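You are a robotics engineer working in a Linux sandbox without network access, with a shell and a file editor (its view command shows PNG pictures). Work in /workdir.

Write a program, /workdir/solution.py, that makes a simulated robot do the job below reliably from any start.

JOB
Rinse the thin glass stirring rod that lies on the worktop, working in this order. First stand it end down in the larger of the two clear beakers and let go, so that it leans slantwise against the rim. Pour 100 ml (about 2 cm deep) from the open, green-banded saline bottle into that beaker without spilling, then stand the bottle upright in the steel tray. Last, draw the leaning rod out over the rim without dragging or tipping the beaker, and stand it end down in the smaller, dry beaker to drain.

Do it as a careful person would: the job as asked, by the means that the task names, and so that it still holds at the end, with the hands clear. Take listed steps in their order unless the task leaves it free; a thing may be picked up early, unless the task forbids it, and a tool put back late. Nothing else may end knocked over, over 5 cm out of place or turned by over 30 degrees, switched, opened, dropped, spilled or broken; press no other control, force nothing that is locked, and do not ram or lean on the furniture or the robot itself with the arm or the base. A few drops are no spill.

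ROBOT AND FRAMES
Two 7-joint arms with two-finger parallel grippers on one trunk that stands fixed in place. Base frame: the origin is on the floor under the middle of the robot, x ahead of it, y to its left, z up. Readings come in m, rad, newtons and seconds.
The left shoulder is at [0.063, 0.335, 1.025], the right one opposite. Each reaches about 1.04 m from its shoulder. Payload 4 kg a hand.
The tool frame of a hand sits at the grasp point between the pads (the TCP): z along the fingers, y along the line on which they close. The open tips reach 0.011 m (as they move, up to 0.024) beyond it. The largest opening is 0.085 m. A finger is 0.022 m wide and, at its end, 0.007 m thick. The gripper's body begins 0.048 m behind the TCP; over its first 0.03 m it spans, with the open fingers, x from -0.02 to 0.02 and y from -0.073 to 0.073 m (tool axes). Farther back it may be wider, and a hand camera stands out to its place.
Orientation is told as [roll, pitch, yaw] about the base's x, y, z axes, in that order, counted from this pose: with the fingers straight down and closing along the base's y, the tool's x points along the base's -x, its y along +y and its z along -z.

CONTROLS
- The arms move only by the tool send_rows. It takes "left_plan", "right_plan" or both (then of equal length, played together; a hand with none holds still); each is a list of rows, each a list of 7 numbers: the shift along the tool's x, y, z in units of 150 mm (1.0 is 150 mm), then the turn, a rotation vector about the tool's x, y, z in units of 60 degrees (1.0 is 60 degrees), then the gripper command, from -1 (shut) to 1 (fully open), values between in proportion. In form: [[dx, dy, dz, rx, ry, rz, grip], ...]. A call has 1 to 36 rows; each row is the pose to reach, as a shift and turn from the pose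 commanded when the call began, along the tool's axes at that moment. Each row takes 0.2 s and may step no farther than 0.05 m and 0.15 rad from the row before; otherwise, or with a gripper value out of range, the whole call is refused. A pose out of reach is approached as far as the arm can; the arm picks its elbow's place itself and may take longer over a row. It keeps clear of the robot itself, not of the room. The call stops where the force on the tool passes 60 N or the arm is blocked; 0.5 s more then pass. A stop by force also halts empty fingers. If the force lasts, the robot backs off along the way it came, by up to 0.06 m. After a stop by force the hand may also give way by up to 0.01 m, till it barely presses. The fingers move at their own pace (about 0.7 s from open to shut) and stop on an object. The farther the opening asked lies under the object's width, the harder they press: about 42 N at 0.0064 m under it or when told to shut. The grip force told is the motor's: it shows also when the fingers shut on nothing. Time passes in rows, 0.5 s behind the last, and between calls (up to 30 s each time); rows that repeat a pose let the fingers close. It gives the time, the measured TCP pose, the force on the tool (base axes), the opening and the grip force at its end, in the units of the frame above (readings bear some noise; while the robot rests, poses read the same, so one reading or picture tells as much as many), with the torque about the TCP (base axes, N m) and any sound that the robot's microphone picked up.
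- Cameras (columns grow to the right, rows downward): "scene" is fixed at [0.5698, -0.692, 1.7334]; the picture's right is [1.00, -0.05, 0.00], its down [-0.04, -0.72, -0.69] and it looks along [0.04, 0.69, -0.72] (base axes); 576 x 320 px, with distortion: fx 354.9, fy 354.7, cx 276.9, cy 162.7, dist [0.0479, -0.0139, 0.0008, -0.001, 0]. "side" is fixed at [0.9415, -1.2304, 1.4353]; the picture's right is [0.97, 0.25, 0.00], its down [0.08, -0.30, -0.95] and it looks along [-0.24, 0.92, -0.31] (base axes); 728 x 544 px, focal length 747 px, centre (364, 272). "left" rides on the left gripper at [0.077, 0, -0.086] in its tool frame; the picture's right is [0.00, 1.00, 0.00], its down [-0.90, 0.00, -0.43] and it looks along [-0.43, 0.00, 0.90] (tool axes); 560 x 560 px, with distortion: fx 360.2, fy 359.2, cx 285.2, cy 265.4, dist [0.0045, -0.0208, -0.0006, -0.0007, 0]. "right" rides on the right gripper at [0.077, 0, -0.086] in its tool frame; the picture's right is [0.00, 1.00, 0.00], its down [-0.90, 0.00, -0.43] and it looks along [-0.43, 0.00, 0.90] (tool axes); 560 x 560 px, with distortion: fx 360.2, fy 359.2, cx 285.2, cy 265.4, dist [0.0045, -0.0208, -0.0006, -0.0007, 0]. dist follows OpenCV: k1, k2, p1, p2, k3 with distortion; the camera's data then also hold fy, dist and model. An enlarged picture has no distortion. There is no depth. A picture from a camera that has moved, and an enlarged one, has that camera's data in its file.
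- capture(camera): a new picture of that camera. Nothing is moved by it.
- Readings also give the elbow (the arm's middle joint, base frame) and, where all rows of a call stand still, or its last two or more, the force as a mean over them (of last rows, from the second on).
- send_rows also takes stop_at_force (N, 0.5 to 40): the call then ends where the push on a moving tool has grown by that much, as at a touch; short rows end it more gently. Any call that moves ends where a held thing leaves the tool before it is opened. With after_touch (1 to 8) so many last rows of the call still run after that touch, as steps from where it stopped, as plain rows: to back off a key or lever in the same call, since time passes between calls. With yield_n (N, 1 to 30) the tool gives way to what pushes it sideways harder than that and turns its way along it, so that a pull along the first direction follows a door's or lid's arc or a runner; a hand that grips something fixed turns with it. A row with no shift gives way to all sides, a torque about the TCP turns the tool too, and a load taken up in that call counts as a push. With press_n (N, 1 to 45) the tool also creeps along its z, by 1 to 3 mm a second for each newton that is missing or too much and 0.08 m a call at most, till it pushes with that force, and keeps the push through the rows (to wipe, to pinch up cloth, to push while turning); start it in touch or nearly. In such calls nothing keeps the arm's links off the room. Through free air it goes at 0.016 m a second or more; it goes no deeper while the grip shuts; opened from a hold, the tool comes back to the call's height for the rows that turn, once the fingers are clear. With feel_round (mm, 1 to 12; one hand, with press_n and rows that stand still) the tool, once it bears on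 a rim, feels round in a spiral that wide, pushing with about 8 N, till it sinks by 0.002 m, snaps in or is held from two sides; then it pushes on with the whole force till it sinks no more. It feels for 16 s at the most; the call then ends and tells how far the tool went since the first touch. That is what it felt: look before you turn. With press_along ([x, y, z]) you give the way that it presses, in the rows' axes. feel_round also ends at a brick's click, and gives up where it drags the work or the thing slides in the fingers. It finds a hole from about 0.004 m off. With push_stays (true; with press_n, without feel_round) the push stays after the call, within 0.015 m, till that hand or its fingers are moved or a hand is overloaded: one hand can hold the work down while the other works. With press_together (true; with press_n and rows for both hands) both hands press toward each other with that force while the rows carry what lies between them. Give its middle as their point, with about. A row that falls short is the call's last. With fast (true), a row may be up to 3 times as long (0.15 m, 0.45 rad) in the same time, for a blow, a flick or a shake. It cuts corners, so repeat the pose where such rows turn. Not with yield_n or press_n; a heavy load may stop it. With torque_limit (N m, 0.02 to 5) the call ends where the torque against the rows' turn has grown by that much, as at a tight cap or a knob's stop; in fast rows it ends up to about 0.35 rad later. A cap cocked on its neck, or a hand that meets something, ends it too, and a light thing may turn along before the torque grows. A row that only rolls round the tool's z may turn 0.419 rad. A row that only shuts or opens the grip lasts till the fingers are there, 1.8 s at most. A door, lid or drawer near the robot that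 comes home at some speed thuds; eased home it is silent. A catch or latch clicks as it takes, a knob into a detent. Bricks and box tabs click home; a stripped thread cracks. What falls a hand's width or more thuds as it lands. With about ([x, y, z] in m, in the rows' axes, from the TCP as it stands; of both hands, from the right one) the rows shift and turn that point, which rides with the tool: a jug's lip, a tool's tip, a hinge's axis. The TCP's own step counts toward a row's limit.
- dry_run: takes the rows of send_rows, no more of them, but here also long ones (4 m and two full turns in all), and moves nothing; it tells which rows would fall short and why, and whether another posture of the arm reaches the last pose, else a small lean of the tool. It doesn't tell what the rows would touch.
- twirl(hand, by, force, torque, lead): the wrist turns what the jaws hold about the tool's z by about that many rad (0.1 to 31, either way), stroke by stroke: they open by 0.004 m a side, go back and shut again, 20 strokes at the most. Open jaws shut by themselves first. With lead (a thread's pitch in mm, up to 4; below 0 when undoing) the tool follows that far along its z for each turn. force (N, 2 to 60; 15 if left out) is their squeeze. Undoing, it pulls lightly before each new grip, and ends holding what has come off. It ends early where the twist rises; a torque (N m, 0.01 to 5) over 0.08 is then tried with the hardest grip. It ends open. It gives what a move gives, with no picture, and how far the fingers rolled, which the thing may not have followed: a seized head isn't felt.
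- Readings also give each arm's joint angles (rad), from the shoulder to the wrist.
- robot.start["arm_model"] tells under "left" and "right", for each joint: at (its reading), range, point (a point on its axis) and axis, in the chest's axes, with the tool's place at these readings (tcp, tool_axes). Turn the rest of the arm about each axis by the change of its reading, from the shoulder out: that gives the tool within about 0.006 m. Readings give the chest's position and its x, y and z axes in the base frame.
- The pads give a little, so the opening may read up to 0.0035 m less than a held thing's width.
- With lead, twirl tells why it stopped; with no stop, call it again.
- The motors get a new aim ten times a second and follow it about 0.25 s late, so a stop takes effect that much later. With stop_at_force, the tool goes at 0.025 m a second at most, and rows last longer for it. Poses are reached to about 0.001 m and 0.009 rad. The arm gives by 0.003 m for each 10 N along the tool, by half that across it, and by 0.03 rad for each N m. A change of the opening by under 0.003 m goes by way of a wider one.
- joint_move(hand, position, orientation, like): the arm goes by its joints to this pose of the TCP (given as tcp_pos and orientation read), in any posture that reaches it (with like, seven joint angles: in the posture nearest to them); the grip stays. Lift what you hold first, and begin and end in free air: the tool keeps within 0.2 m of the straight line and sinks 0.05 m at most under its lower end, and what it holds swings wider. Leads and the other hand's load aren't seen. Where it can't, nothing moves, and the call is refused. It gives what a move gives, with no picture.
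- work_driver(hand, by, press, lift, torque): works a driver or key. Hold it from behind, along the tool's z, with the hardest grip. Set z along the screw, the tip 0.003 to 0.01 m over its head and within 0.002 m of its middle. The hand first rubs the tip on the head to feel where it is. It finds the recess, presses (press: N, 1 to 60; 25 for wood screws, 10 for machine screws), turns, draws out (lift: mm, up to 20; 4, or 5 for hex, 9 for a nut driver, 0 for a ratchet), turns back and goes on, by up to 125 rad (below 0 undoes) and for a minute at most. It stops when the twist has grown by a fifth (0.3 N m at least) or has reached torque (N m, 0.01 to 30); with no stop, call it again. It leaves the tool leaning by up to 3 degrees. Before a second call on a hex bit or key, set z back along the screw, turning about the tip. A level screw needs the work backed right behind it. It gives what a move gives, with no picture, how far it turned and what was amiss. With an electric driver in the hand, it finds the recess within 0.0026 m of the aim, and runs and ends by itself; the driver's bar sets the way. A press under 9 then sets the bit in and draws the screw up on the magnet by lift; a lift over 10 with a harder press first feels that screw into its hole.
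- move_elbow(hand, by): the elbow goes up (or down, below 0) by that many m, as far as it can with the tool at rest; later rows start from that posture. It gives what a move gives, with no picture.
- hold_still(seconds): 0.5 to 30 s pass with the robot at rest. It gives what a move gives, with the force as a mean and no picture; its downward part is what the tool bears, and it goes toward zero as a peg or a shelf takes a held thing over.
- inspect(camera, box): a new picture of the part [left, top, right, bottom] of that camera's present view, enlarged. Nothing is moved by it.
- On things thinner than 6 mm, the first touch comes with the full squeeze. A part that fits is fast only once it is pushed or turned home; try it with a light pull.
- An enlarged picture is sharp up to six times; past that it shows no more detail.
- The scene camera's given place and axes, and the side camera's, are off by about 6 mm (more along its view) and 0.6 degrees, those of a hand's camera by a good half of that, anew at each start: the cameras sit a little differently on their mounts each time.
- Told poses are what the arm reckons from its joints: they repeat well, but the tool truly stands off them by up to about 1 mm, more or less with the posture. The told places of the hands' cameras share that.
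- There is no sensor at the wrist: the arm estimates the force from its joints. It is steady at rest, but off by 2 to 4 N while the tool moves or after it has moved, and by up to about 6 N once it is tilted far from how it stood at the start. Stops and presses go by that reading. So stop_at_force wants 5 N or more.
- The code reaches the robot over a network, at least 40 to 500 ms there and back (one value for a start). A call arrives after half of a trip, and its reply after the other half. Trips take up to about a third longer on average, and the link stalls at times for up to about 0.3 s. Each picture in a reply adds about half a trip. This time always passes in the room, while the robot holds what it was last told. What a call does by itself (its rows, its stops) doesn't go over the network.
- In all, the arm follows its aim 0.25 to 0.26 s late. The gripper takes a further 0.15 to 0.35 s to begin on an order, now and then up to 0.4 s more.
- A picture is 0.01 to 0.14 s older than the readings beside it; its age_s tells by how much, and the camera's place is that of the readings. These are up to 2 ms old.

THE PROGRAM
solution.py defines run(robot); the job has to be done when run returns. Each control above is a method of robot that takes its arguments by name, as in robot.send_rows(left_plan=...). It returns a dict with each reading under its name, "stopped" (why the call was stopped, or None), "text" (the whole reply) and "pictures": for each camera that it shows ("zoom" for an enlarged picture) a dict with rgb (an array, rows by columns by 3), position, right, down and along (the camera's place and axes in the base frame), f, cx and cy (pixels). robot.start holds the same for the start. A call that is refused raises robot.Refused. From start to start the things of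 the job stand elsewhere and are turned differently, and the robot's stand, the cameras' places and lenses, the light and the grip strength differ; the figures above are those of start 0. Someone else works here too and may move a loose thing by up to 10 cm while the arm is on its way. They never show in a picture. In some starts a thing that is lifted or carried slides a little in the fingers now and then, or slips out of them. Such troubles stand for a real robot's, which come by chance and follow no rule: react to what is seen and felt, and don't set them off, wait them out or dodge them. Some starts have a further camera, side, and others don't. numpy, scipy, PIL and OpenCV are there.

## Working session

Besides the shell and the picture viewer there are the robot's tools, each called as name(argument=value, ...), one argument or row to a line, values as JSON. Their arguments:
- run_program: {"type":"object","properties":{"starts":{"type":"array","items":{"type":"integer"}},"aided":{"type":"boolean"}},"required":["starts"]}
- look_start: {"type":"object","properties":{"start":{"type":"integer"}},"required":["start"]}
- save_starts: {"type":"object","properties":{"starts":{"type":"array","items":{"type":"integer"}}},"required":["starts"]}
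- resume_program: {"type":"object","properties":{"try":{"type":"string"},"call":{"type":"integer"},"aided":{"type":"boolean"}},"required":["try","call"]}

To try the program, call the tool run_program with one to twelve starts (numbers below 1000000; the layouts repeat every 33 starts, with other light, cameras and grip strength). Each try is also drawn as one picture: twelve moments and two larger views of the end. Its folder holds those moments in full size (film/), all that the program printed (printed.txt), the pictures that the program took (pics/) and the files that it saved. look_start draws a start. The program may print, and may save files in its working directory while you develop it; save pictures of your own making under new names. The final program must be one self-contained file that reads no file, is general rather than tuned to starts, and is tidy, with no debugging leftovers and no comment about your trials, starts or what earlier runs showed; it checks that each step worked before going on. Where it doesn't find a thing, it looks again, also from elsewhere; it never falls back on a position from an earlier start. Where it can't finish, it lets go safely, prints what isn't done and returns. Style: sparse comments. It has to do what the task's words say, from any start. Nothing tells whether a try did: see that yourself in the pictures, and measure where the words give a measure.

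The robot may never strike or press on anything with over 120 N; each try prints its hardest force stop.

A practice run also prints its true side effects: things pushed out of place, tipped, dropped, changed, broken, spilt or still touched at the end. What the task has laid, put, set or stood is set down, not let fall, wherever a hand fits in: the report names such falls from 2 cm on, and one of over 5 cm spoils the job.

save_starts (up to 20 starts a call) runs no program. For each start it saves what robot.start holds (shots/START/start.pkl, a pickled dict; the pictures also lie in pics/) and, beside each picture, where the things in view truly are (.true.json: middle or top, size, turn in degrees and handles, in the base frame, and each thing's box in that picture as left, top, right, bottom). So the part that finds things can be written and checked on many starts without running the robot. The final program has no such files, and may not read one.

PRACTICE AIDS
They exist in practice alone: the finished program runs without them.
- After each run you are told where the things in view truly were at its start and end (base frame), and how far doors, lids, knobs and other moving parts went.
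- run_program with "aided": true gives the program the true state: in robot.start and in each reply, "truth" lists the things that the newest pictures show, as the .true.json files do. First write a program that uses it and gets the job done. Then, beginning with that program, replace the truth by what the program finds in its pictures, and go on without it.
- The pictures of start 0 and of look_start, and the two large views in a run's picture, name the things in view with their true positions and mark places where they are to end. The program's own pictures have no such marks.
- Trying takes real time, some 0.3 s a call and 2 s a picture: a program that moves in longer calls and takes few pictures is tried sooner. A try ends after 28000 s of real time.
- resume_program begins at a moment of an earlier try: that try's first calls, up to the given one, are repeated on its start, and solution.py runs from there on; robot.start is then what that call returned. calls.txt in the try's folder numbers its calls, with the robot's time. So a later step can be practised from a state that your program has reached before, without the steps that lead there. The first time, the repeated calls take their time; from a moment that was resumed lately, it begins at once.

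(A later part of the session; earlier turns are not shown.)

```bash
cd /workdir && cat src/c_xfit.py src/d_plan.py
```

```text
# ---------------------------------------------------------------- things in space

ROD_SEEN = 0.26


def combinations(*ranges):
    return np.array(list(product(*ranges)), float)


def climb(score, start, steps, rounds=4):
    """Pattern search for the parameters that score best; `score` takes a batch of them."""
    moves = combinations(*[(0, -1, 1)] * len(start))
    for halvings in np.repeat(range(rounds), 3):
        trials = start + moves * steps / 2 ** halvings
        start = trials[np.argmax(score(trials))]
    return start


def soften(strength, contrast):
    return np.nan_to_num(strength / (np.abs(strength) + contrast))


def stick_ridges(view, ends, fractions, channel):
    """Ridge strength along thin sticks [count, 2, 3], and how squarely each point is seen."""
    along = ends[:, 1:] - ends[:, :1]
    points = ends[:, :1] + fractions[:, None] * along
    across = np.cross(unit(along), unit(points - view.pose[:3, 3]))
    side = 0.009 * unit(across)
    return ridge(*view.sample(channel, np.array([points, points - side, points + side]), 0.002)), norm(across)


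def rod_scores(views, ends):
    """Fit of rods to each view; the tint has to run along the rod and stop at its ends."""
    fractions = np.arange(-0.07, 1.08, 0.02)
    inward = np.minimum(fractions, 1 - fractions)
    weights = (inward > 0) + np.sign(inward) * (inward < 0.08)
    scores = []
    for view in views:
        strength, squareness = stick_ridges(view, ends, fractions, "green")
        scores.append(soften(strength * (strength < 25), 3) * squareness ** 0.5 @ weights / weights.sum())
    return np.array(scores)


def fit_rod(views, candidates, costs=0.0):
    """The best of the candidate rods [count, 2, 3], refined, and its score in each view."""
    scores = np.concatenate([rod_scores(views, part).clip(0.1).sum(0)
                             for part in np.array_split(candidates, len(candidates) // 1000 + 1)])
    rod = rod_between(*candidates[np.argmax(scores - costs)])

    def ends(x):
        return apply(rod, x[:, [[0, 1, 4], [2, 3, 4]]] + np.outer([0, ROD_LENGTH], UP))

    best = ends(climb(lambda x: rod_scores(views, ends(x)).clip(0.1).sum(0) - 1000 * (x ** 2).sum(1),
                      np.zeros(5), 0.003)[None])
    return rod_between(*best[0]), rod_scores(views, best)[:, 0]


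def lying_candidates(sighting):
    """Rods that look like the sighting: flat on the worktop, or propped up on something low."""
    slides, *rises = combinations(np.arange(-0.03, 0.031, 0.003), *[(0, 0.02, 0.035)] * 2).T
    rises = np.transpose(rises)[..., None]
    along = np.add.outer(slides, [-ROD_LENGTH / 2, ROD_LENGTH / 2])[..., None]
    ends = sighting.place + ROD_RADIUS * UP + along * heading(sighting.yaw)
    rays = sighting.view.pose[:3, 3] - ends
    return ends + rises * rays / rays[..., 2:], 0.1 * rises.any((1, 2))


def leaning_candidates(foot, beaker):
    azimuth, skew = combinations(range(0, 360, 3), range(-40, 41, 10)).T
    inner = beaker.radius - BEAKER_WALL - ROD_RADIUS
    low = foot - inner * heading(azimuth + skew) + (BEAKER_FLOOR + ROD_RADIUS) * UP
    along = unit(foot + inner * heading(azimuth) + beaker.height * UP - low)
    return np.stack([low - ROD_RADIUS * along, low + (ROD_LENGTH - ROD_RADIUS) * along], 1)


def slipped(held, slips):
    """The held pose after slips (along its axis, across it, sideways, pivot between the pads)."""
    along, across = held[:3, 2], np.cross(Y, held[:3, 2])
    poses = np.tile(held, (len(slips), 1, 1))
    poses[:, :3, 3] += slips[:, :3] @ [along, across, Y]
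    poses[:, :3] = turn(slips[:, 3:] * Y) @ poses[:, :3]
    return poses


def fit_held_rod(views, tool, held):
    """The rod's pose in the hand; the hand's own view shows only where its top is."""
    own, *others = views
    askance = np.array([min(2.5 * abs(unit(view.pose[:3, 3] - tool[:3, 3]) @ tool[:3, 1]), 1) for view in others])
    fractions = np.linspace(0.97, 1.03, 12)

    def score(slips):
        ends = rod_ends(tool @ slipped(held, slips))
        strength, squareness = stick_ridges(own, ends, fractions, "green")
        top = 0.02 * (soften(strength, 3) * squareness ** 2) @ np.sign(1 - fractions)
        doubt = (np.maximum(-5 * slips[:, 0], 15 * slips[:, 0]) + 2000 * norm(slips[:, 1:3]) ** 2
                 + np.minimum(0.3 * np.abs(slips[:, 3]), 0.12))
        return top + askance @ (rod_scores(others, ends) - 0.04).clip(0) - doubt

    slips = combinations([0], (-0.003, 0, 0.003), (-0.003, 0, 0.003), np.radians(np.arange(-84, 85)))
    slips = slips[np.argmax(score(slips))] + np.outer(np.arange(-0.024, 0.001, 0.002), [1, 0, 0, 0])
    best = climb(score, slips[np.argmax(score(slips))], np.array([0.002, 0.002, 0.002, 0.01]))[None]
    seen = askance * rod_scores(others, rod_ends(tool @ slipped(held, best)))[:, 0]
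    needed = 0.15 + min(0.6 * abs(best[0, 3]), 0.13)
    return slipped(held, best * [1, 1, 0, 1])[0] if seen.max() > needed else None


def fit_held_bottle(view, tool, held):
    """The bottle's pose in the hand, from its collar in the hand's own picture."""
    circles = np.multiply.outer(COLLAR_RADIUS + np.array([0, -0.005, 0.005]), ring(1)[0]) + COLLAR_HEIGHT * UP

    def score(slips):
        points = np.array([apply(tool @ slipped(held, slips), circle) for circle in circles])
        return soften(ridge(*view.sample("green", points, 0.001)), 25).mean(1) - 0.05 * np.abs(slips[:, 3])

    slips = combinations(np.arange(-0.04, 0.02, 0.003), np.arange(-0.02, 0.021, 0.002), (-0.001, 0.001),
                         np.radians(np.arange(-30, 31, 10)))
    best = climb(score, slips[np.argmax(score(slips))], np.array([0.002, 0.002, 0.001, 0.035]))[None]
    return slipped(held, best)[0] if score(best)[0] > 0.3 else None


def liquid_scores(view, foot, depths):
    """Fit of a tinted liquid surface at each depth in the large beaker."""
    outward = heading(np.arange(0, 360, 3))
    surface = foot + np.multiply.outer(BEAKER_FLOOR + depths, UP)[:, None]
    inside, outside = view.sample("blue", np.array([surface + (BORE_RADIUS + d) * outward
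                                                    for d in (-0.0025, 0.0025)]), 0.001)
    weights = np.abs(outward @ unit(view.pose[:3, 3] - foot))
    return soften(inside - outside, 4) @ weights / weights.sum()


def find_pumps(views, middle, reach):
    """Obstacles for tall pump bottles, which are told by their blue heads and white nozzles."""
    heights = np.arange(0.17, 0.27, 0.008)
    grid = level_grid(middle, (reach / 0.008).astype(int), 0.008)[:, :, None] + np.outer(heights, UP)
    blue = np.array([view.sample("blue", grid, 0.002) for view in views])
    solid = (blue > 35).sum(0) >= np.maximum(np.isfinite(blue).sum(0) - 1, 4)
    labels, count = ndimage.label(solid, np.ones((3, 3, 3)))
    obstacles = []
    for label in range(1, count + 1):
        head = grid[labels == label].mean(0)
        nozzles = head - 0.006 * UP + np.multiply.outer([0, 0.085], heading(np.arange(0, 360, 4))).swapaxes(0, 1)
        darkness = sum(soften(stick_ridges(view, nozzles, np.linspace(0.3, 0.85, 12), "dark")[0], 0.1).mean(1)
                       for view in views)
        foot, height = np.r_[head[:2], middle[2]], head[2] - middle[2]
        obstacles += [cylinder(foot, 0.05, height - 0.04), cylinder(foot, 0.022, height + 0.015),
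                      capsule(*nozzles[np.argmin(darkness)], 0.018)]
    return obstacles


# ---------------------------------------------------------------- planning

Option = namedtuple("Option", "cost path info")
Plan = namedtuple("Plan", "cost path info first last")


def leaning_rod(foot, beaker, azimuth, slack=0.0):
    """Pose of a rod that leans toward the azimuth, `slack` clear of floor, wall and rim."""
    inner = beaker.radius - BEAKER_WALL - ROD_RADIUS - slack
    low = foot - inner * heading(azimuth) + (BEAKER_FLOOR + ROD_RADIUS + slack) * UP
    along = unit(foot + inner * heading(azimuth) + beaker.height * UP - low)
    return frame(axes_from(along, UP), low - ROD_RADIUS * along)


def rod_ends(rod):
    return apply(rod, np.outer([0, ROD_LENGTH], UP))


def rod_between(foot, top):
    along = unit(top - foot)
    return frame(axes_from(along, np.eye(3)[np.argmin(np.abs(along))]), foot)


def realignment(rod, ends):
    """The least motion that brings the rod to these ends, given in either order."""
    foot, top = rod_ends(rod)
    ends = ends if (ends[1] - ends[0]) @ (top - foot) > 0 else ends[::-1]
    along = unit(ends[1] - ends[0])
    twist = Rotation.align_vectors(along[None], rod[None, :3, 2])[0].as_matrix()
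    return frame(twist, ends[1] - twist @ top)


def pouring_bottle(foot, toward, facing, tilt):
    """Bottle pose with the lip just inside the large beaker's rim and the body clear of it."""
    beaker, inset = BEAKERS["large"], 0.024
    sin, cos = np.sin(np.radians(tilt)), np.cos(np.radians(tilt))
    below, out = BOTTLE_HEIGHT - np.array(BOTTLE_PROFILE[0]), np.array(BOTTLE_PROFILE[1]) - NECK_RADIUS
    sag = np.interp(-inset - 0.006, out * cos - below * sin, out * sin + below * cos)
    lip = foot + (inset - beaker.radius) * heading(toward) + (beaker.height + max(sag, 0) + 0.011) * UP
    tip = turn(np.radians(tilt) * heading(toward + 90))
    base = lip - tip @ (NECK_RADIUS * heading(toward) + BOTTLE_HEIGHT * UP)
    return frame(tip @ turn(np.radians(facing) * UP), base)


class Planner:
    """Ranks ways to do each step with one arm, among the things as last seen."""

    def __init__(self, arm, things, table, eyes, others=()):
        self.arm, self.things, self.table, self.eyes, self.others = arm, things, table, eyes, list(others)

    def obstacles(self, *without):
        things = {k: v for k, v in self.things.items() if k not in without}
        found = [cylinder(things[k], b.radius + 0.003, b.height + 0.001)
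                 for k, b in BEAKERS.items() if k in things]
        if "bottle" in things:
            found += [cylinder(things["bottle"], BOTTLE_RADIUS, 0.11),
                      cylinder(things["bottle"], 0.021, BOTTLE_HEIGHT)]
        if "tray" in things:
            found.append(slab(things["tray"], TRAY_HALF + 0.002, TRAY_HEIGHT))
        if "rod" in things:
            found.append(capsule(*rod_ends(things["rod"]), ROD_RADIUS + 0.003))
        if "table" not in without:
            found.append(lambda p: p[..., 2] - self.table + 0.01)
        return found + things.get("clutter", []) + self.others

    def sweep_cost(self, paths, balls, *without, **margins):
        return gap_cost(clearance(densify(paths, 0.03, 0.25), balls, self.obstacles(*without)), **margins)

    def blind_cost(self, paths, balls, spot):
        """Cost of hiding the spot from the cameras that watch."""
        hidden = np.clip([-clearance(paths, balls, [capsule(spot, eye, 0.04)]) / 0.03 for eye in self.eyes], 0, 1)
        return 0.4 * hidden.sum(0) + 3 * hidden.min(0)

    def ranked(self, options, *checks):
        """Add reach and the checks to each option's cost; gives those that pass, best first."""
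        paths = np.array([o.path for o in options])
        cost = np.array([o.cost for o in options]) + self.arm.reach_cost(paths)
        for check in checks:
            alive = np.flatnonzero(np.isfinite(cost))
            for first in range(0, len(alive), 200):
                part = alive[first:first + 200]
                cost[part] += check(paths[part])
        return [Option(cost[i], paths[i], options[i].info) for i in np.argsort(cost) if np.isfinite(cost[i])]

    def high(self, pose):
        """The pose at travel height, drawn toward the shoulder where reach demands it."""
        pose = raised_to(pose, self.table + TRAVEL_HEIGHT)
        wrist = self.arm.wrist(pose) - self.arm.shoulder
        room = np.sqrt(max((self.arm.span - 0.06) ** 2 - wrist[2] ** 2, 0.01))
        return shifted(pose, min(room / norm(wrist[:2]) - 1, 0) * wrist * [1, 1, 0])

    def rod_picks(self):
        """Paths are: entry, look, grasp, lifted. Info is the rod in the tool frame."""
        ends = rod_ends(self.things["rod"])
        options = []
        for (foot, top), flip, inset, lean in product((ends, ends[::-1]), (1, -1),
                                                      (ROD_GRIP_INSET, 0.016), (0, 20, 35)):
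            along = unit(top - foot)
            square = -axes_from(along, UP)[:, 0]
            sin, cos = np.sin(np.radians(lean)), np.cos(np.radians(lean))
            axes = axes_from(cos * square - sin * along, flip * along)
            depth = TIP_REACH + (0.011 * sin - ROD_RADIUS + 0.0005) / cos
            grasp = backed(frame(axes, top - inset * along), depth)
            look = shifted(grasp, 0.05 * UP)
            held = np.linalg.inv(grasp) @ rod_between(foot, top)
            options.append(Option(lean / 10 + (inset < ROD_GRIP_INSET) + 0.5 * (flip < 0),
                                  [self.high(look), look, grasp, look], held))
        return self.ranked(
            options,
            lambda p: self.sweep_cost(p[:, :3], hand_balls(0.024), "rod", "table", "tray"),
            lambda p: self.sweep_cost(p[:, 1:3], hand_balls(0.024), "rod", "table", least=0, ample=0.012))

    def rod_draws(self, name):
        rod = self.things["rod"]
        along, top = rod[:3, 2], rod_ends(rod)[1]
        out = self.things[name] + (BEAKERS[name].height + 0.03) * UP - rod[:3, 3]
        options = []
        for slant, spin, flip in product((20, 35, 55, 90), range(0, 360, 20), (1, -1)):
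            side = turn(np.radians(spin) * along) @ axes_from(along, UP)[:, 0]
            fingers = np.sin(np.radians(slant)) * side - np.cos(np.radians(slant)) * along
            grasp = backed(frame(axes_from(fingers, flip * along), top - ROD_GRIP_INSET * along), 0.008)
            look, drawn = backed(grasp, 0.065), shifted(grasp, out)
            held = np.linalg.inv(grasp) @ frame(axes_from(along, side), rod[:3, 3])
            options.append(Option(2 * grasp[2, 1] ** 2 + max(0, -grasp[2, 0]),
                                  [self.high(look), look, grasp, drawn], held))
        return self.ranked(options, lambda p: self.sweep_cost(p, hand_balls(0.035), "rod", name),
                           lambda p: self.sweep_cost(p[:, 1:3], hand_balls(0.035), "rod", ample=0.018))

    def rod_stands(self, name, held, lean_costs):
        """Paths are: hover, release, backed off, high."""
        foot, beaker, to_tool = self.things[name], BEAKERS[name], np.linalg.inv(held)
        options = []
        for azimuth, cost in lean_costs.items():
            rod = leaning_rod(foot, beaker, azimuth, slack=0.0055)
            cost += 4 * max(rod[:3, 2] @ unit(self.eyes[0] - rod_ends(rod)[1]) - 0.6, 0)  # seen end-on
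            for spin in np.radians(range(0, 360, 15)):
                release = rod @ frame(turn(spin * UP), 0) @ to_tool
                hover = shifted(release, foot + (beaker.height + 0.03) * UP - rod[:3, 3])
                away = backed(release, 0.065)
                if release[2, 2] < 0.1:
                    options.append(Option(cost + max(0, -release[2, 0]),
                                          [hover, release, away, self.high(away)], azimuth))
        return self.ranked(
            options,
            lambda p: self.sweep_cost(p[:, 1:3], hand_balls(0.035), "rod", ample=0.018),
            lambda p: self.sweep_cost(p, hand_balls(0.035), "rod", name),
            lambda p: self.sweep_cost(p[:, :2], rod_balls(held), "rod", "table", "tray", name))

    def bottle_picks(self):
        """Paths are: entry, look, grasp, lifted. Info is the bottle in the tool frame."""
        foot = self.things["bottle"]
        options = []
        for azimuth, dip in product(range(-100, 101, 10), (8, 18, 28, 38)):
            grasp = frame(aim(azimuth, dip), foot + BOTTLE_GRIP_HEIGHT * UP)
            look = backed(grasp, 0.075)
            held = np.linalg.inv(grasp) @ frame(turn(np.radians(azimuth) * UP), foot)
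            options.append(Option(abs(dip - 20) / 30,
                                  [self.high(look), look, grasp, shifted(grasp, 0.03 * UP)], held))
        return self.ranked(options, lambda p: self.sweep_cost(p, hand_balls(FULL_OPENING), "bottle"))

    def pours(self, held):
        """Paths are: upright beside the beaker, then tilted ever more. Info is (toward, facing)."""
        foot, to_tool = self.things["large"], np.linalg.inv(held)
        options = []
        for facing, offset in product(range(-90, 91, 15), (-120, -105, -90, -75, -60, -45, 45, 60, 75, 90, 105, 120)):
            toward = facing + offset
            ready = frame(turn(np.radians(facing) * UP), foot - 0.11 * heading(toward) + 0.145 * UP)
            tilted = [pouring_bottle(foot, toward, facing, tilt) for tilt in (45, 60, 90)]
            tilted[0] = shifted(tilted[0], 0.02 * UP)
            options.append(Option((abs(abs(offset) - 90) / 35) ** 2, np.array([ready] + tilted) @ to_tool,
                                  (toward, facing)))
        hand, bottle = hand_balls(2 * BOTTLE_RADIUS), bottle_balls(held)
        return self.ranked(options, lambda p: self.sweep_cost(p, bottle, "bottle", "large"),
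                           lambda p: self.sweep_cost(p, hand, "bottle"),
                           lambda p: self.blind_cost(p[:, :3], np.r_[hand, bottle], foot + 0.03 * UP))

    def bottle_stands(self, held):
        """Paths are: hover, standing, backed off, high."""
        tray, to_tool = self.things["tray"], np.linalg.inv(held)
        options = []
        for facing, along in product(range(-90, 91, 10), (0, -0.02, 0.02, -0.04, 0.04)):
            spot = tray[:3, 3] + along * tray[:3, 0] + TRAY_FLOOR * UP
            standing = frame(turn(np.radians(facing) * UP), spot) @ to_tool
            away = backed(standing, 0.075)
            options.append(Option(abs(along) * 15,
                                  [shifted(standing, 0.04 * UP), standing, away, self.high(away)], None))
        return self.ranked(
            options,
            lambda p: self.sweep_cost(p, hand_balls(FULL_OPENING), "bottle", "tray", "table"),
            lambda p: self.sweep_cost(p[:, 1:3], hand_balls(FULL_OPENING), "bottle", least=0, ample=0.01),
            lambda p: self.sweep_cost(p[:, :2], bottle_balls(held), "bottle", "tray", "table"))

    def asides(self, pose):
        """Places toward the arm's own side, out of the cameras' way."""
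        places = [self.things["large"][1] + self.arm.side * distance for distance in (0.25, 0.18, 0.1)]
        return [Option(2 * k, [shifted(pose, [-back, y - pose[1, 3], 0])], None)
                for k, y in enumerate(places) for back in (0, 0.08)]

    def carry(self, pose, posture, name, held, options):
        """Best plan that takes the held thing from here into one of the options.

        Its path is the present pose, three way points, then the option's path.
        """
        rod = name == "rod"
        load, hand = (rod_balls(held), hand_balls(0.006)) if rod else (bottle_balls(held), hand_balls(0.06))
        efforts = [norm(np.array(difference(pose, option.path[0]))) @ [2, 0.5] for option in options]
        options = sorted((o._replace(cost=o.cost + effort) for o, effort in zip(options, efforts)), key=lambda option: option.cost)
        routes = []
        for option, height, back in product(options[:40], (0.045, 0.145, 0.2, 0.26), (0, 0.07, 0.14)):
            turned = pose @ frame(turn(0.5 * rod * difference(pose, option.path[0])[1]), 0)
            leave, arrive = (raised_to(p, p[2, 3] + self.table + height - (p @ held)[2, 3])
                             for p in (turned, option.path[0]))
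            retreat = back * unit((self.arm.shoulder - pose[:3, 3]) * [1, 1, 0])
            way = [pose, shifted(pose, retreat), shifted(leave, retreat), arrive]
            routes.append(Option(option.cost + 3 * height + 3 * back, [*way, *option.path], option.info))
        if not routes:
            return None
        tight = min(clearance(pose[None], balls, self.obstacles(name, "table")) for balls in (load, hand))
        least = min(0.008, tight - 0.001)
        routes = self.ranked(routes, lambda p: self.sweep_cost(p[:, :5], load, name, "table", least=least),
                             lambda p: self.sweep_cost(p[:, :5], hand, name, "table", least=least))[:200]
        if not routes:
            return None
        cost, last = self.arm.rehearse(np.tile(posture, (len(routes), 1)),
                                       np.array([r.path for r in routes]), self.obstacles(name))
        cost += [r.cost for r in routes]
        best = np.argmin(cost)
        return Plan(cost[best], *routes[best][1:], posture, last[best]) if np.isfinite(cost[best]) else None

    def reaches(self, name, options):
        """Plans for the options from a posture of free choice, best first."""
        options = options[:40]
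        if not options:
            return []
        paths = np.array([o.path for o in options])
        first = self.arm.postures(paths[:, 0])
        cost, last = self.arm.rehearse(first.reshape(-1, 7), np.repeat(paths, 6, 0), self.obstacles(name))
        cost, last = cost.reshape(-1, 6) + 0.6 * np.abs(first[..., 2]), last.reshape(first.shape)
        plans = []
        for (i, option), wrist in product(enumerate(options), (0, 1)):
            k = wrist + 2 * np.argmin(cost[i, wrist::2])
            if np.isfinite(cost[i, k]):
                plans.append(Plan(option.cost + cost[i, k], *option[1:], first[i, k], last[i, k]))
        return sorted(plans, key=lambda plan: plan.cost)

    def with_sequel(self, plans, sequel_cost):
        """The pick that is cheapest together with what has to follow it."""
        best = None
        for tried, plan in enumerate(plans[:24]):
            if best and (tried >= 8 or plan.cost + 3 > best.cost):
                break
            cost = plan.cost + sequel_cost(plan)
            if cost < (best.cost if best else np.inf):
                best = plan._replace(cost=cost)
        return best

    def fetch_rod(self, source, target, lean_costs):
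        known = {}

        def stands(held):
            key = tuple(np.round(rod_ends(held), 3).ravel())
            if key not in known:
                known[key] = self.rod_stands(target, held, lean_costs)
            return known[key]

        def sequel_cost(plan):
            stand = self.carry(plan.path[-1], plan.last, "rod", plan.info, stands(plan.info))
            return stand.cost if stand else np.inf

        picks = [pick for pick in (self.rod_draws(source) if source else self.rod_picks()) if stands(pick.info)]
        picks.sort(key=lambda pick: pick.cost + stands(pick.info)[0].cost)
        return self.with_sequel(self.reaches("rod", picks), sequel_cost)

    def fetch_bottle(self, to_pour):
        def sequel_cost(plan):
            steps = [self.bottle_stands] + [self.pours] * to_pour
            sequels = [self.carry(plan.path[-1], plan.last, "bottle", plan.info, s(plan.info)) for s in steps]
            return sum(s.cost if s else np.inf for s in sequels)
        return self.with_sequel(self.reaches("bottle", self.bottle_picks()), sequel_cost)

    def lean_costs(self):
        """How much a rod leaning each way in the large beaker would hinder the later steps."""
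        costs = {}
        for azimuth in range(0, 360, 30):
            rod = leaning_rod(self.things["large"], BEAKERS["large"], azimuth)
            later = Planner(self.arm, {**self.things, "rod": rod}, self.table, self.eyes)
            picks = later.bottle_picks()
            steps = [picks, later.rod_draws("large")]
            steps += [step(picks[0].info) if picks else [] for step in (later.pours, later.bottle_stands)]
            costs[azimuth] = sum(options[0].cost if options else 15 for options in steps)
        return {azimuth: cost - min(costs.values()) for azimuth, cost in costs.items()}
```

```bash
cd /workdir && cat src/e_bench.py
```

```text
# ---------------------------------------------------------------- keeping track of the worktop

AREA_MIDDLE, AREA_REACH = np.array([0.76, 0.0]), np.array([0.32, 0.52])
STATIONS = [((0.54, 0.0, 1.38), 35), ((0.58, 0.36, 1.32), -35), ((0.42, 0.2, 1.33), 0)]
PERCH = (0.44, 0.44, 1.5), 0


def around(points, margins):
    return (np.reshape(points, (-1, 1, 3)) + combinations(*[(-1, 1)] * 3) * margins).reshape(-1, 3)


def place_of(thing):
    return thing[:3, 3] if thing.ndim == 2 else thing


def steepness(sighting):
    return unit(sighting.view.pose[:3, 3] - sighting.place)[2]


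def consensus(sightings):
    """Place, yaw and weight of the sightings together; clear views from above count most."""
    weights = [(s.score * steepness(s)) ** 4 for s in sightings]
    place, yaw = (np.average(values, 0, weights) for values in zip(*((s.place, s.yaw) for s in sightings)))
    return place, yaw, sum(weights)


class Bench:
    """Where the things are. One arm works while the other watches from a perch."""

    def __init__(self, robot):
        readings = dict(robot.start)
        self.worker, self.watcher = Arm(robot, "right", readings), Arm(robot, "left", readings)
        self.tweaks = {camera: np.zeros(6) for camera in ("left", "right", "scene")}
        self.lenses = {camera: View(camera, readings["pictures"][camera], self.tweaks) for camera in self.tweaks}
        self.mounts = {arm.name: np.linalg.inv(arm.pose) @ self.lenses[arm.name].told
                       for arm in (self.worker, self.watcher)}
        self.things, self.weights = {}, {}
        self.table, self.fixed_cameras, self.surveys = None, [], 0

    def take(self, camera, points=None):
        """A new picture, enlarged on the points if there are any."""
        if points is not None:
            lens = self.lenses[camera]
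            poses = {arm.name: arm.pose @ self.mounts[arm.name] for arm in (self.worker, self.watcher)}
            pixels = np.clip(lens.project(points, poses.get(camera)), 0, lens.size).astype(int)
            extent = np.ptp(pixels, axis=0)
            if extent.min() > 30 and (extent / lens.size).max() < 0.85:
                box = np.r_[pixels.min(0), pixels.max(0)].tolist()
                reply = self.worker.call("inspect", camera=camera, box=box)
                return View(camera, reply["pictures"]["zoom"], self.tweaks)
        return View(camera, self.worker.call("capture", camera=camera)["pictures"][camera], self.tweaks)

    def station_pose(self, arm, station, target=None):
        place, roll = np.multiply(station[0], [1, arm.side, 1]), np.radians(station[1]) * arm.side
        along = unit((np.array([0.72, 0.06 * arm.side, 0.85]) if target is None else target) - place)
        camera = frame(axes_from(along, np.cross(along, UP)) @ turn(roll * UP), place)
        return camera @ np.linalg.inv(self.mounts[arm.name])

    def perch(self, arm):
        pose = self.station_pose(arm, PERCH)
        if norm(difference(arm.pose, pose)[0]) > 0.01:
            arm.swing(pose)

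    def survey(self):
        """Look from several stations, calibrate the cameras and find everything."""
        views, attempt = [], self.surveys
        self.surveys += 1
        if attempt:
            self.perch(self.worker)
        for arm in (self.watcher, self.worker):
            target = np.array([0.75, 0.2 * arm.side * (-1) ** attempt, 0.85]) if attempt else None
            for station in STATIONS:
                arm.swing(self.station_pose(arm, station, target))
                views.append(self.take(arm.name))
            if arm is self.watcher:
                self.perch(arm)
                views.append(self.take(arm.name))
        middle = np.r_[AREA_MIDDLE, worktop_height(views, AREA_MIDDLE, AREA_REACH)]

        def search(name, slack):
            sightings = [s for s in sight(views, OUTLINES[name], middle, AREA_REACH, slack) if s.score > 0.42]
            if len(sightings) < 3:
                raise Trouble(f"the {TITLES[name]} was not found")
            return sightings

        marks = {name: search(name, 0.012) for name in (*BEAKERS, "bottle", "rod")}
        self.add_scene_marks(marks)
        feet = calibrate(marks, self.tweaks)
        self.table = middle[2] = feet.pop("rod")[2]
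        self.things.update(feet)
        self.weights.update({name: consensus(marks[name])[2] for name in feet})
        self.record("tray", search("tray", 0.004))
        farthest = max(place_of(self.things[name])[0] for name in (*feet, "tray"))
        self.things["clutter"] = find_pumps(views, middle, AREA_REACH)
        self.things["clutter"].append(lambda p: max(farthest + 0.08, 0.97) - p[..., 0])
        if not self.spot_rod(views, ["worktop"]):
            raise Trouble("the rod was not found")

    def add_scene_marks(self, marks):
        """Add what the scene camera sees; it is trusted later only if it can be calibrated."""
        feet = {name: consensus(sightings)[0] for name, sightings in marks.items()}
        for names, margin in ((list(BEAKERS), 0.07), (["bottle"], 0.08), (["rod"], 0.12)):
            tops = np.array([feet[name] + OUTLINES[name].height * UP for name in names])
            view = self.take("scene", around(tops, [margin, margin, 0.02]))
            for name in names:
                marks[name] += [s for s in sight([view], OUTLINES[name], feet[name], 0.03, 0.002) if s.score > 0.4]
        count = sum(sightings[-1].view.camera == "scene" for sightings in marks.values())
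        self.fixed_cameras = ["scene"] if count >= 2 else []

    def record(self, name, sightings):
        place, yaw, self.weights[name] = consensus(sightings)
        self.things[name] = frame(turn(np.radians(yaw) * UP), place) if name == "tray" else place

    def follow(self, views, name):
        """Look for the thing at and round its last place; tells whether it was seen."""
        old = place_of(self.things[name])
        here, best = ([s for s in sight(views, OUTLINES[name], old, reach, 0.003) if s.score > faint]
                      for reach, faint in ((0.002, 0.28), (0.13, 0.4)))
        support, rival = (sum(s.score ** 2 for s in sightings) for sightings in (here, best))
        if rival > max(0.3, 1.3 * support):
            here = best
        if here:
            place, _, weight = consensus(here)
            leeway = (0.009 if name == "tray" else 0.004) / max(map(steepness, here))
            if norm(place - old) > leeway or weight > self.weights[name]:
                self.record(name, here)
        return bool(here)

    def looks(self, points):
        """Pictures of the points, again and again, with the watcher at ever other stations."""
        try:
            for station in [None] + STATIONS[::-1]:
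                if station:
                    pose = self.station_pose(self.watcher, station, points.mean(0))
                    way = densify([self.watcher.pose, pose], 0.03, 0.25)
                    if clearance(way, hand_balls(FULL_OPENING), self.worker.as_obstacles()) < 0.06:
                        continue
                    self.watcher.swing(pose)
                yield [self.take(self.worker.name)] + [self.take(camera, points)
                                                       for camera in [self.watcher.name] + self.fixed_cameras]
        finally:
            self.perch(self.watcher)

    def look(self, points, check, failure):
        """Look until the check makes something of the pictures; gives what it found."""
        with closing(self.looks(points)) as looks:
            for views in looks:
                found = check(views)
                if found is not None and found is not False:
                    return found
        raise Unseen(failure)

    def spot_rod(self, views, places):
        """Find the rod in one of the places (worktop or a beaker's name); gives that place."""
        fits = []
        for place in places:
            if place in BEAKERS:
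                rod, scores = fit_rod(views, leaning_candidates(self.things[place], BEAKERS[place]))
            else:
                sightings = sight(views, OUTLINES["rod"], np.r_[AREA_MIDDLE, self.table], AREA_REACH, 0.004)
                rod, scores = fit_rod(views, *lying_candidates(max(sightings, key=lambda s: s.score)))
                ends = rod_ends(rod)
                if ends[:, 2].max() < self.table + 0.01:
                    rod = rod_between(*np.c_[ends[:, :2], [self.table + ROD_RADIUS] * 2])
            fits.append(((scores - 0.1).clip(0).sum() + 0.1, place, rod))
        score, place, rod = max(fits, key=lambda fit: fit[0])
        if score < ROD_SEEN + 0.06:
            return None
        self.things["rod"] = rod
        return place

    def volume(self, views):
        """Millilitres in the large beaker, from the liquid's surface and the rim in the same views."""
        depths = np.arange(0, 0.055, 0.0002)
        rims = sight(views, OUTLINES["large"], self.things["large"], 0.002, 0.003)
        scores = [liquid_scores(s.view, s.place, depths) for s in rims if s.score > 0.35]
        sharp = [s for s in scores if s.max() > 0.25 and np.ptp(depths[s > 0.8 * s.max()]) < 0.012]
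        return depths[np.argmax(sum(sharp))] * np.pi * BORE_RADIUS ** 2 * 1e6 if sharp else None
```

```bash
cd /workdir && cat src/f_job.py src/x_dbg.py
```

```text
# ---------------------------------------------------------------- the job

def kept_ml(tilt):
    """What the bottle can hold at this tilt."""
    z = np.arange(0.002, BOTTLE_HEIGHT, 0.0005)
    radius = np.interp(z, *BOTTLE_PROFILE) - 0.001
    u = np.clip((radius[-1] - (BOTTLE_HEIGHT - z) / np.tan(np.radians(tilt))) / radius, -1, 1)
    return (radius ** 2 * (np.arccos(u) - u * np.sqrt(1 - u ** 2))).sum() * 0.0005 * 1e6


def tilt_keeping(ml):
    tilts = np.arange(92, 60, -1.0)
    return np.interp(ml, [kept_ml(tilt) for tilt in tilts], tilts)


class Job(Bench):
    def __init__(self, robot):
        super().__init__(robot)
        self.load = self.held = self.way_back = None
        self.rod_place, self.missed = "worktop", set()
        self.poured, self.steepest = 0.0, None

    def planner(self, arm=None):
        arm = arm or self.worker
        other = self.watcher if arm is self.worker else self.worker
        eyes = [np.multiply(PERCH[0], [1, other.side, 1])] + [self.lenses[c].pose[:3, 3] for c in self.fixed_cameras]
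        return Planner(arm, self.things, self.table, eyes, other.as_obstacles() if arm is self.worker else [])

    def check_scene(self, needed):
        """Bring all places up to date; the needed thing has to be seen."""
        def check(views):
            seen = {name for name in TITLES if name not in ("rod", self.load) and self.follow(views, name)}
            if self.load != "rod" and (needed == "rod" or self.rod_place in BEAKERS):
                place = self.spot_rod(views, [self.rod_place] if self.rod_place else ["worktop", *BEAKERS])
                if place:
                    self.rod_place = place
                    seen.add("rod")
            return needed in seen

        if needed != "rod":
            points = around(place_of(self.things[needed]) + 0.09 * UP, [0.14, 0.14, 0.09])
        elif self.rod_place:
            points = around(rod_ends(self.things["rod"]), [0.11, 0.11, 0.02])
        else:
            points = around(np.r_[AREA_MIDDLE, self.table], [*AREA_REACH, 0.1])
        self.look(points, check, f"the {TITLES[needed]} was not seen")

    def largest_change(self, before):
        def marks(name, thing):
            if name == "rod":
                return np.sort(rod_ends(thing), 0)
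            return place_of(thing) / (2 if name == "tray" else 1)
        return max(norm(marks(name, before[name]) - marks(name, self.things[name])).max() for name in TITLES)

    def choose_arm(self, make_plan):
        """Where the worker has no good plan and the watcher has a better one, they swap."""
        plan = make_plan(self.planner())
        if plan is None or plan.cost > 9:
            other = make_plan(self.planner(self.watcher))
            if other and (plan is None or other.cost + 2 < plan.cost):
                self.perch(self.worker)
                self.worker, self.watcher, plan = self.watcher, self.worker, other
        return plan

    def approach(self, name, opening, make_plan):
        """Bring the open hand before the thing, planning anew if things are moved meanwhile."""
        for _ in range(4):
            plan = self.choose_arm(make_plan)
            if plan is None:
                raise Trouble(f"there is no clear way to the {TITLES[name]}")
            arm, before = self.worker, dict(self.things)
            entry, look = plan.path[:2]
            arm.swing(entry, plan.first)
            arm.opening = opening
            for pose in (entry, look):
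                arm.move(pose)
                self.check_scene(name)
                if self.largest_change(before) > 0.015:
                    arm.move(entry)
                    break
            else:
                return plan
        raise Trouble(f"the {TITLES[name]} does not stay in place")

    def gripping(self):
        width = 2 * (ROD_RADIUS if self.load == "rod" else BOTTLE_RADIUS)
        return 0.92 * width - 0.0025 < self.worker.width < width + 0.004

    def check_grip(self):
        if not self.gripping():
            raise Trouble(f"the {TITLES[self.load]} is not in the hand")

    def take_up(self, name, pose, plan):
        """Grip the thing that is at this pose and lift it as planned."""
        arm = self.worker
        entry, look, grasp, lifted = arm.pose @ np.linalg.inv(plan.path[2]) @ plan.path
        self.load, self.held = name, np.linalg.inv(grasp) @ pose
        self.way_back = Option(0, np.array([lifted, grasp, look, entry]), arm.opening)
        arm.grip(0 if name == "rod" else 2 * BOTTLE_RADIUS - 0.012)
        self.check_grip()
        arm.move(lifted, step=0.012)
        self.check_grip()

    def fetch_rod(self, target, lean_costs):
        source = self.rod_place if self.rod_place in BEAKERS else None
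        plan = self.approach("rod", 0.035 if source else 0.024, lambda p: p.fetch_rod(source, target, lean_costs))
        arm = self.worker
        grasp = realignment(plan.path[2] @ plan.info, rod_ends(self.things["rod"])) @ plan.path[2]
        if source:
            arm.move(backed(grasp, 0.05), grasp, step=0.012)
        else:
            arm.move(shifted(grasp, 0.03 * UP), shifted(grasp, 0.006 * UP), step=0.015)
            if arm.lower_to_touch(0.012):
                arm.move(shifted(arm.pose, 0.0015 * UP))
        self.take_up("rod", grasp @ plan.info, plan)

    def fetch_bottle(self, to_pour):
        plan = self.approach("bottle", FULL_OPENING, lambda p: p.fetch_bottle(to_pour))
        offset = self.things["bottle"] - (plan.path[2] @ plan.info)[:3, 3]
        look, grasp = (shifted(pose, offset) for pose in plan.path[1:3])
        self.worker.move(look, grasp, step=0.015)
        self.take_up("bottle", grasp @ plan.info, plan)
        self.check_load()

    def check_load(self):
        """See how the held thing now sits in the fingers."""
        self.check_grip()
        tool = self.worker.pose
        if self.load == "rod":
            held = self.look(around(rod_ends(tool @ self.held), 0.05),
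                             lambda views: fit_held_rod(views, tool, self.held), "the rod was not seen in the hand")
        else:
            held = fit_held_bottle(self.take(self.worker.name), tool, self.held)
            if held is None:
                raise Trouble("the bottle was not seen in the hand")
        self.held = held

    def carry(self, make_options):
        arm, planner = self.worker, self.planner()
        plan = planner.carry(arm.pose, arm.joints, self.load, self.held, make_options(planner))
        if plan is None:
            raise Trouble(f"there is no clear way for the {TITLES[self.load]}")
        arm.move(*plan.path[1:5])
        return plan.path[4:], plan.info

    def unless_hidden(self, check, *arguments):
        """What is missed twice at the same point of the job is taken to be hidden by the hand."""
        try:
            check(*arguments)
        except Unseen as unseen:
            if str(unseen) not in self.missed:
                self.missed.add(str(unseen))
                raise

    def carry_to(self, target, make_options):
        """Carry the load to the start of the best option; gives its path, corrected by a last look."""
        self.check_scene(target)
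        for _ in range(4):
            before, held = dict(self.things), self.held
            path, info = self.carry(make_options)
            self.unless_hidden(self.check_load)
            self.unless_hidden(self.check_scene, target)
            slip = held @ np.linalg.inv(self.held)
            if max(self.largest_change(before), norm(slip[:3, 3]), 0.1 * norm(turn_vector(slip[:3, :3]))) < 0.012:
                path = frame(np.eye(3), place_of(self.things[target]) - place_of(before[target])) @ path @ slip
                self.worker.move(path[0], step=0.015)
                return path, info
        raise Trouble(f"the {TITLES[target]} does not stay in place")

    def let_go(self, opening, away):
        self.worker.grip(opening)
        self.load = None
        self.worker.move(away, step=0.015)

    def stand_rod(self, name, lean_costs):
        if self.load != "rod":
            if self.rod_place == name:
                return
            self.fetch_rod(name, lean_costs)
        (_, release, away, high), _ = self.carry_to(name, lambda p: p.rod_stands(name, self.held, lean_costs))
        self.worker.move(release, step=0.012)
        self.rod_place, self.things["rod"] = name, release @ self.held
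        self.let_go(0.035, away)
        self.check_scene("rod")
        self.worker.move(high)

    def lean_rod(self):
        self.stand_rod("large", self.planner().lean_costs())

    def drain_rod(self):
        self.stand_rod("small", {azimuth: 1.5 * max(heading(azimuth)[0], 0) for azimuth in range(0, 360, 20)})

    def enough_poured(self):
        """Read the level, but not through the bottle, whose own liquid would mislead."""
        foot = self.things["large"]

        def check(views):
            if self.load:
                tool, bottle = self.worker.pose[None], bottle_balls(self.held)
                views = [v for v in views if clearance(tool, bottle, [capsule(foot + 0.02 * UP, v.pose[:3, 3], 0.01)]) > 0]
            return self.volume(views) if views else None

        self.poured = self.look(around(foot + 0.06 * UP, [0.045, 0.045, 0.06]), check, "the level was not seen")
        print(f"In the beaker: {self.poured:.0f} ml")
        return self.poured > 0.93 * DOSE_ML

    def next_tilt(self):
        """First no more than the dose even from a full bottle, then most of what is missing."""
        if self.steepest is None:
            return tilt_keeping(BOTTLE_ML - DOSE_ML)
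        return tilt_keeping(kept_ml(self.steepest) - 0.85 * (DOSE_ML - self.poured))

    def pour(self):
        if self.steepest and self.enough_poured():
            return
        if self.load != "bottle":
            self.fetch_bottle(to_pour=True)
        arm = self.worker
        (ready, half, poised, _), direction = self.carry_to("large", lambda p: p.pours(self.held))

        foot = self.things["large"]

        def tilted(tilt):
            return pouring_bottle(foot, *direction, tilt) @ np.linalg.inv(self.held)

        arm.move(half, poised, angle=0.06)
        try:
            for _ in range(5):
                self.unless_hidden(self.check_scene, "large")
                if norm(self.things["large"] - foot) > 0.008:
                    raise Trouble("the large beaker has moved")
                self.check_load()
                self.steepest = self.next_tilt()
                arm.move(*map(tilted, np.linspace(60, self.steepest, 4)), step=0.005, angle=0.012)
                arm.wait(5)
                arm.move(tilted(60), angle=0.05)
                arm.wait(3)
                if self.enough_poured():
                    return
            raise Trouble("the bottle gives too little")
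        finally:
            if self.gripping():
                arm.move(tilted(60), half, ready)

    def in_tray(self):
        local = apply(np.linalg.inv(self.things["tray"]), self.things["bottle"][None])[0]
        return (np.abs(local[:2]) < TRAY_HALF - BOTTLE_RADIUS).all()

    def park_bottle(self):
        if self.load != "bottle":
            if self.in_tray():
                return
            self.fetch_bottle(to_pour=False)
        arm = self.worker
        (hover, standing, away, high), _ = self.carry_to("tray", lambda p: p.bottle_stands(self.held))
        arm.move(shifted(standing, 0.022 * UP), step=0.01)
        if not arm.lower_to_touch(0.035) or arm.pose[2, 3] > standing[2, 3] + 0.009:
            arm.move(hover, step=0.01)
            raise Trouble("the bottle did not meet the tray's floor")
        self.things["bottle"] = np.r_[(arm.pose @ self.held)[:2, 3], self.table + TRAY_FLOOR]
        self.let_go(FULL_OPENING, away)
        self.check_scene("bottle")
        arm.move(high)
        if not self.in_tray():
            raise Trouble("the bottle stands beside the tray")

    def withdraw(self):
        arm = self.worker
        self.load = None
        arm.grip(min(arm.opening + 0.037, FULL_OPENING))
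        if arm.pose[2, 3] < self.table + TRAVEL_HEIGHT - 0.01:
            away = backed(arm.pose, 0.06)
            arm.move(away, self.planner().high(away))

    def recover(self):
        """After a mishap, clear the view and find again what may have been dropped."""
        arm, lost = self.worker, self.load or "rod"
        arm.wait(1)
        if self.load and self.gripping():
            self.carry(lambda p: p.asides(arm.pose))
            return
        if lost == "bottle":
            self.things["bottle"] = np.r_[arm.pose[:2, 3], self.table]
        else:
            self.rod_place = None
        self.withdraw()
        self.check_scene(lost)

    def put_back(self):
        """Give up: set whatever is held down where it came from, or else straight below."""
        arm = self.worker
        if self.load and self.gripping():
            with suppress(Trouble):
                (_, grasp, look, entry), opening = self.carry(lambda _: [self.way_back])
                arm.move(shifted(grasp, 0.01 * UP), step=0.012)
            arm.lower_to_touch(arm.pose[2, 3] - self.table)
        self.withdraw()


def run(robot):
    job = Job(robot)
    steps = {"find the things": job.survey,
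             "lean the rod in the large beaker": job.lean_rod,
             "pour the saline": job.pour,
             "stand the bottle in the tray": job.park_bottle,
             "stand the rod in the small beaker": job.drain_rod}
    for done, (title, step) in enumerate(steps.items()):
        for attempt in range(5):
            try:
                if attempt and done:
                    job.recover()
                step()
                break
            except Trouble as trouble:
                print(f"Could not {title}: {trouble}")
        else:
            if done:
                with suppress(Trouble):
                    job.put_back()
            print("Not done: " + "; ".join(list(steps)[done:]))
            return
    print("Done")


import pickle, sys, time, traceback
np.set_printoptions(precision=3, suppress=True, linewidth=200)
_run = run
_out = []
def _p(*a): _out.append(' '.join(str(x) for x in a))
def _ctx():
    f = sys._getframe(); n = []
    while f: n.append(f.f_code.co_name); f = f.f_back
    keep = ('survey','lean_rod','drain_rod','pour','park_bottle','recover','approach','carry_to','check_load','take_up','let_go','give_up','put_down')
    return '.'.join(x for x in n[::-1] if x in keep)
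def _wrap(owner, name, show):
    f = owner[name] if isinstance(owner, dict) else getattr(owner, name)
    def g(*a, **k):
        t = time.process_time(); r = f(*a, **k)
        try: s = show(r, *a)
        except Exception as e: s = repr(e)
        if s: _p('     ', name, s, '%.1fs' % (time.process_time() - t))
        return r
    owner.__setitem__(name, g) if isinstance(owner, dict) else setattr(owner, name, g)
class _Robot:
    def __init__(s, r): s.r, s.start, s.Refused, s.log, s.T, s.n, s.rd = r, r.start, r.Refused, [], {}, 0, dict(r.start)
    def __getattr__(s, name):
        def call(**k):
            s.n += 1
            try: r = getattr(s.r, name)(**k)
            except s.r.Refused as e: _p(s.n, name, 'REFUSED', e); raise
            s.rd.update(r); truth = r.pop('truth', None)
            if name in ('capture', 'inspect'):
                c = list(r['pictures'].values())[0]
                _p(s.n, 'pic', len(s.log), k['camera'], int(c['f']), _ctx())
                s.log.append((_ctx(), k['camera'], c, truth, {a.name: a.pose for a in (_J[0].worker, _J[0].watcher)}, {n: v for n, v in _J[0].things.items() if n != 'clutter'}, dict(_J[0].tweaks), _J[0].held))
            else:
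                h = k.get('hand') or ('left' if 'left_plan' in k else 'right' if 'right_plan' in k else _J[0].worker.name)
                _p(s.n, 't%.0f' % r['clock'], name, h, _ctx(), r[h + '_tcp_pos'], 'w', r[h + '_grip_width'], 'F', r[h + '_force'], r['stopped'] or '', [v for q, v in r.items() if 'sound' in q or 'hear' in q] or '')
            _J[0].worker.readings.update(r)
            for t in [t for t in truth or [] if 'centre' in t and 'door' not in t['name']]:
                if t['name'] not in s.T and not any(w in t['name'] for w in ('rod','beaker','saline','tray')): s.T[t['name']] = t
                o = s.T.get(t['name']); g = lambda t: np.array(t.get('centre') or t['top'])
                if o is None or norm(g(o) - g(t)) > .0015 or o.get('tilt') != t.get('tilt'):
                    _p('   TRUTH', t['name'], g(t), 'yaw', t.get('yaw'), 'tilt', t.get('tilt'), t.get('foot_top_z'), 'in tool', apply(np.linalg.inv(_J[0].worker.pose), g(t)[None])[0]); s.T[t['name']] = t
            return r
        return call
_J = []
def run(robot):
    G = globals(); _wrap(Job, '__init__', lambda r, s, *a: _J.append(s))
    _wrap(G, 'sight', lambda r, v, o, f, reach, sl: '%s %s %s %s' % ([n for n in OUTLINES if OUTLINES[n] is o][0], np.max(reach), np.round([s.score for s in r], 2), max(r, key=lambda s: s.score)[2:]))
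    _wrap(G, 'fit_rod', lambda r, *a: '%s mid %s dir %s' % (r[1], rod_ends(r[0]).mean(0), r[0][:3, 2]))
    _wrap(G, 'fit_held_rod', lambda r, v, t, h: '%s -> %s' % (rod_ends(h).ravel(), r is not None and (rod_ends(r).ravel(), rod_ends(r).mean(0))))
    _wrap(G, 'fit_held_bottle', lambda r, v, t, h: 'None' if r is None else 'mid %s diff %s' % (apply(r, .0715 * UP[None])[0], np.ravel(difference(h, r))))
    _wrap(G, 'liquid_scores', lambda r, v, f, d: '%s %.2f at %.4f w %.4f' % (v.camera, r.max(), d[r.argmax()], np.ptp(d[r >= min(.8 * r.max(), r.max())])))
    _wrap(Bench, 'record', lambda r, s, n, *a: 'MOVED %s %s w %.2f' % (n, place_of(s.things[n]), s.weights[n]))
    _wrap(Bench, 'survey', lambda r, s, *a: str({n: place_of(v) for n, v in s.things.items() if n != 'clutter'}) + str(len(s.things['clutter'])))
    _wrap(Planner, 'lean_costs', lambda r, *a: str(np.round(list(r.values()), 1)))
    for n in ('fetch_rod', 'fetch_bottle'): _wrap(Planner, n, lambda r, s, *a: s.arm.name + (' None' if r is None else ' %.1f z %s' % (r.cost, r.path[2][:3, 2])))
    _wrap(Planner, 'carry', lambda r, s, *a: 'carry_to' in _ctx() and ('None %d' % len(a[-1]) if r is None else '%.1f %s z %s' % (r.cost, r.info, r.path[5][:3, 2])))
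    import builtins; G['print'] = lambda *a: (_p('PRINT', *a), builtins.print(*a))
    R = _Robot(robot)
    try: _run(R)
    except Exception: print(traceback.format_exc())
    try:
        if 'side' in robot.start['pictures']:
            J = _J[0]; J.tweaks['side'] = np.zeros(6); J.lenses['side'] = View('side', robot.start['pictures']['side'], J.tweaks); J.take('side', around(J.things['large'] + .05 * UP, [.05, .05, .07]))
    except Exception: print(traceback.format_exc())
    pickle.dump(R.log, open('log.pkl', 'wb')); open('trace.txt', 'w').write('\n'.join(_out) + '\n')
```

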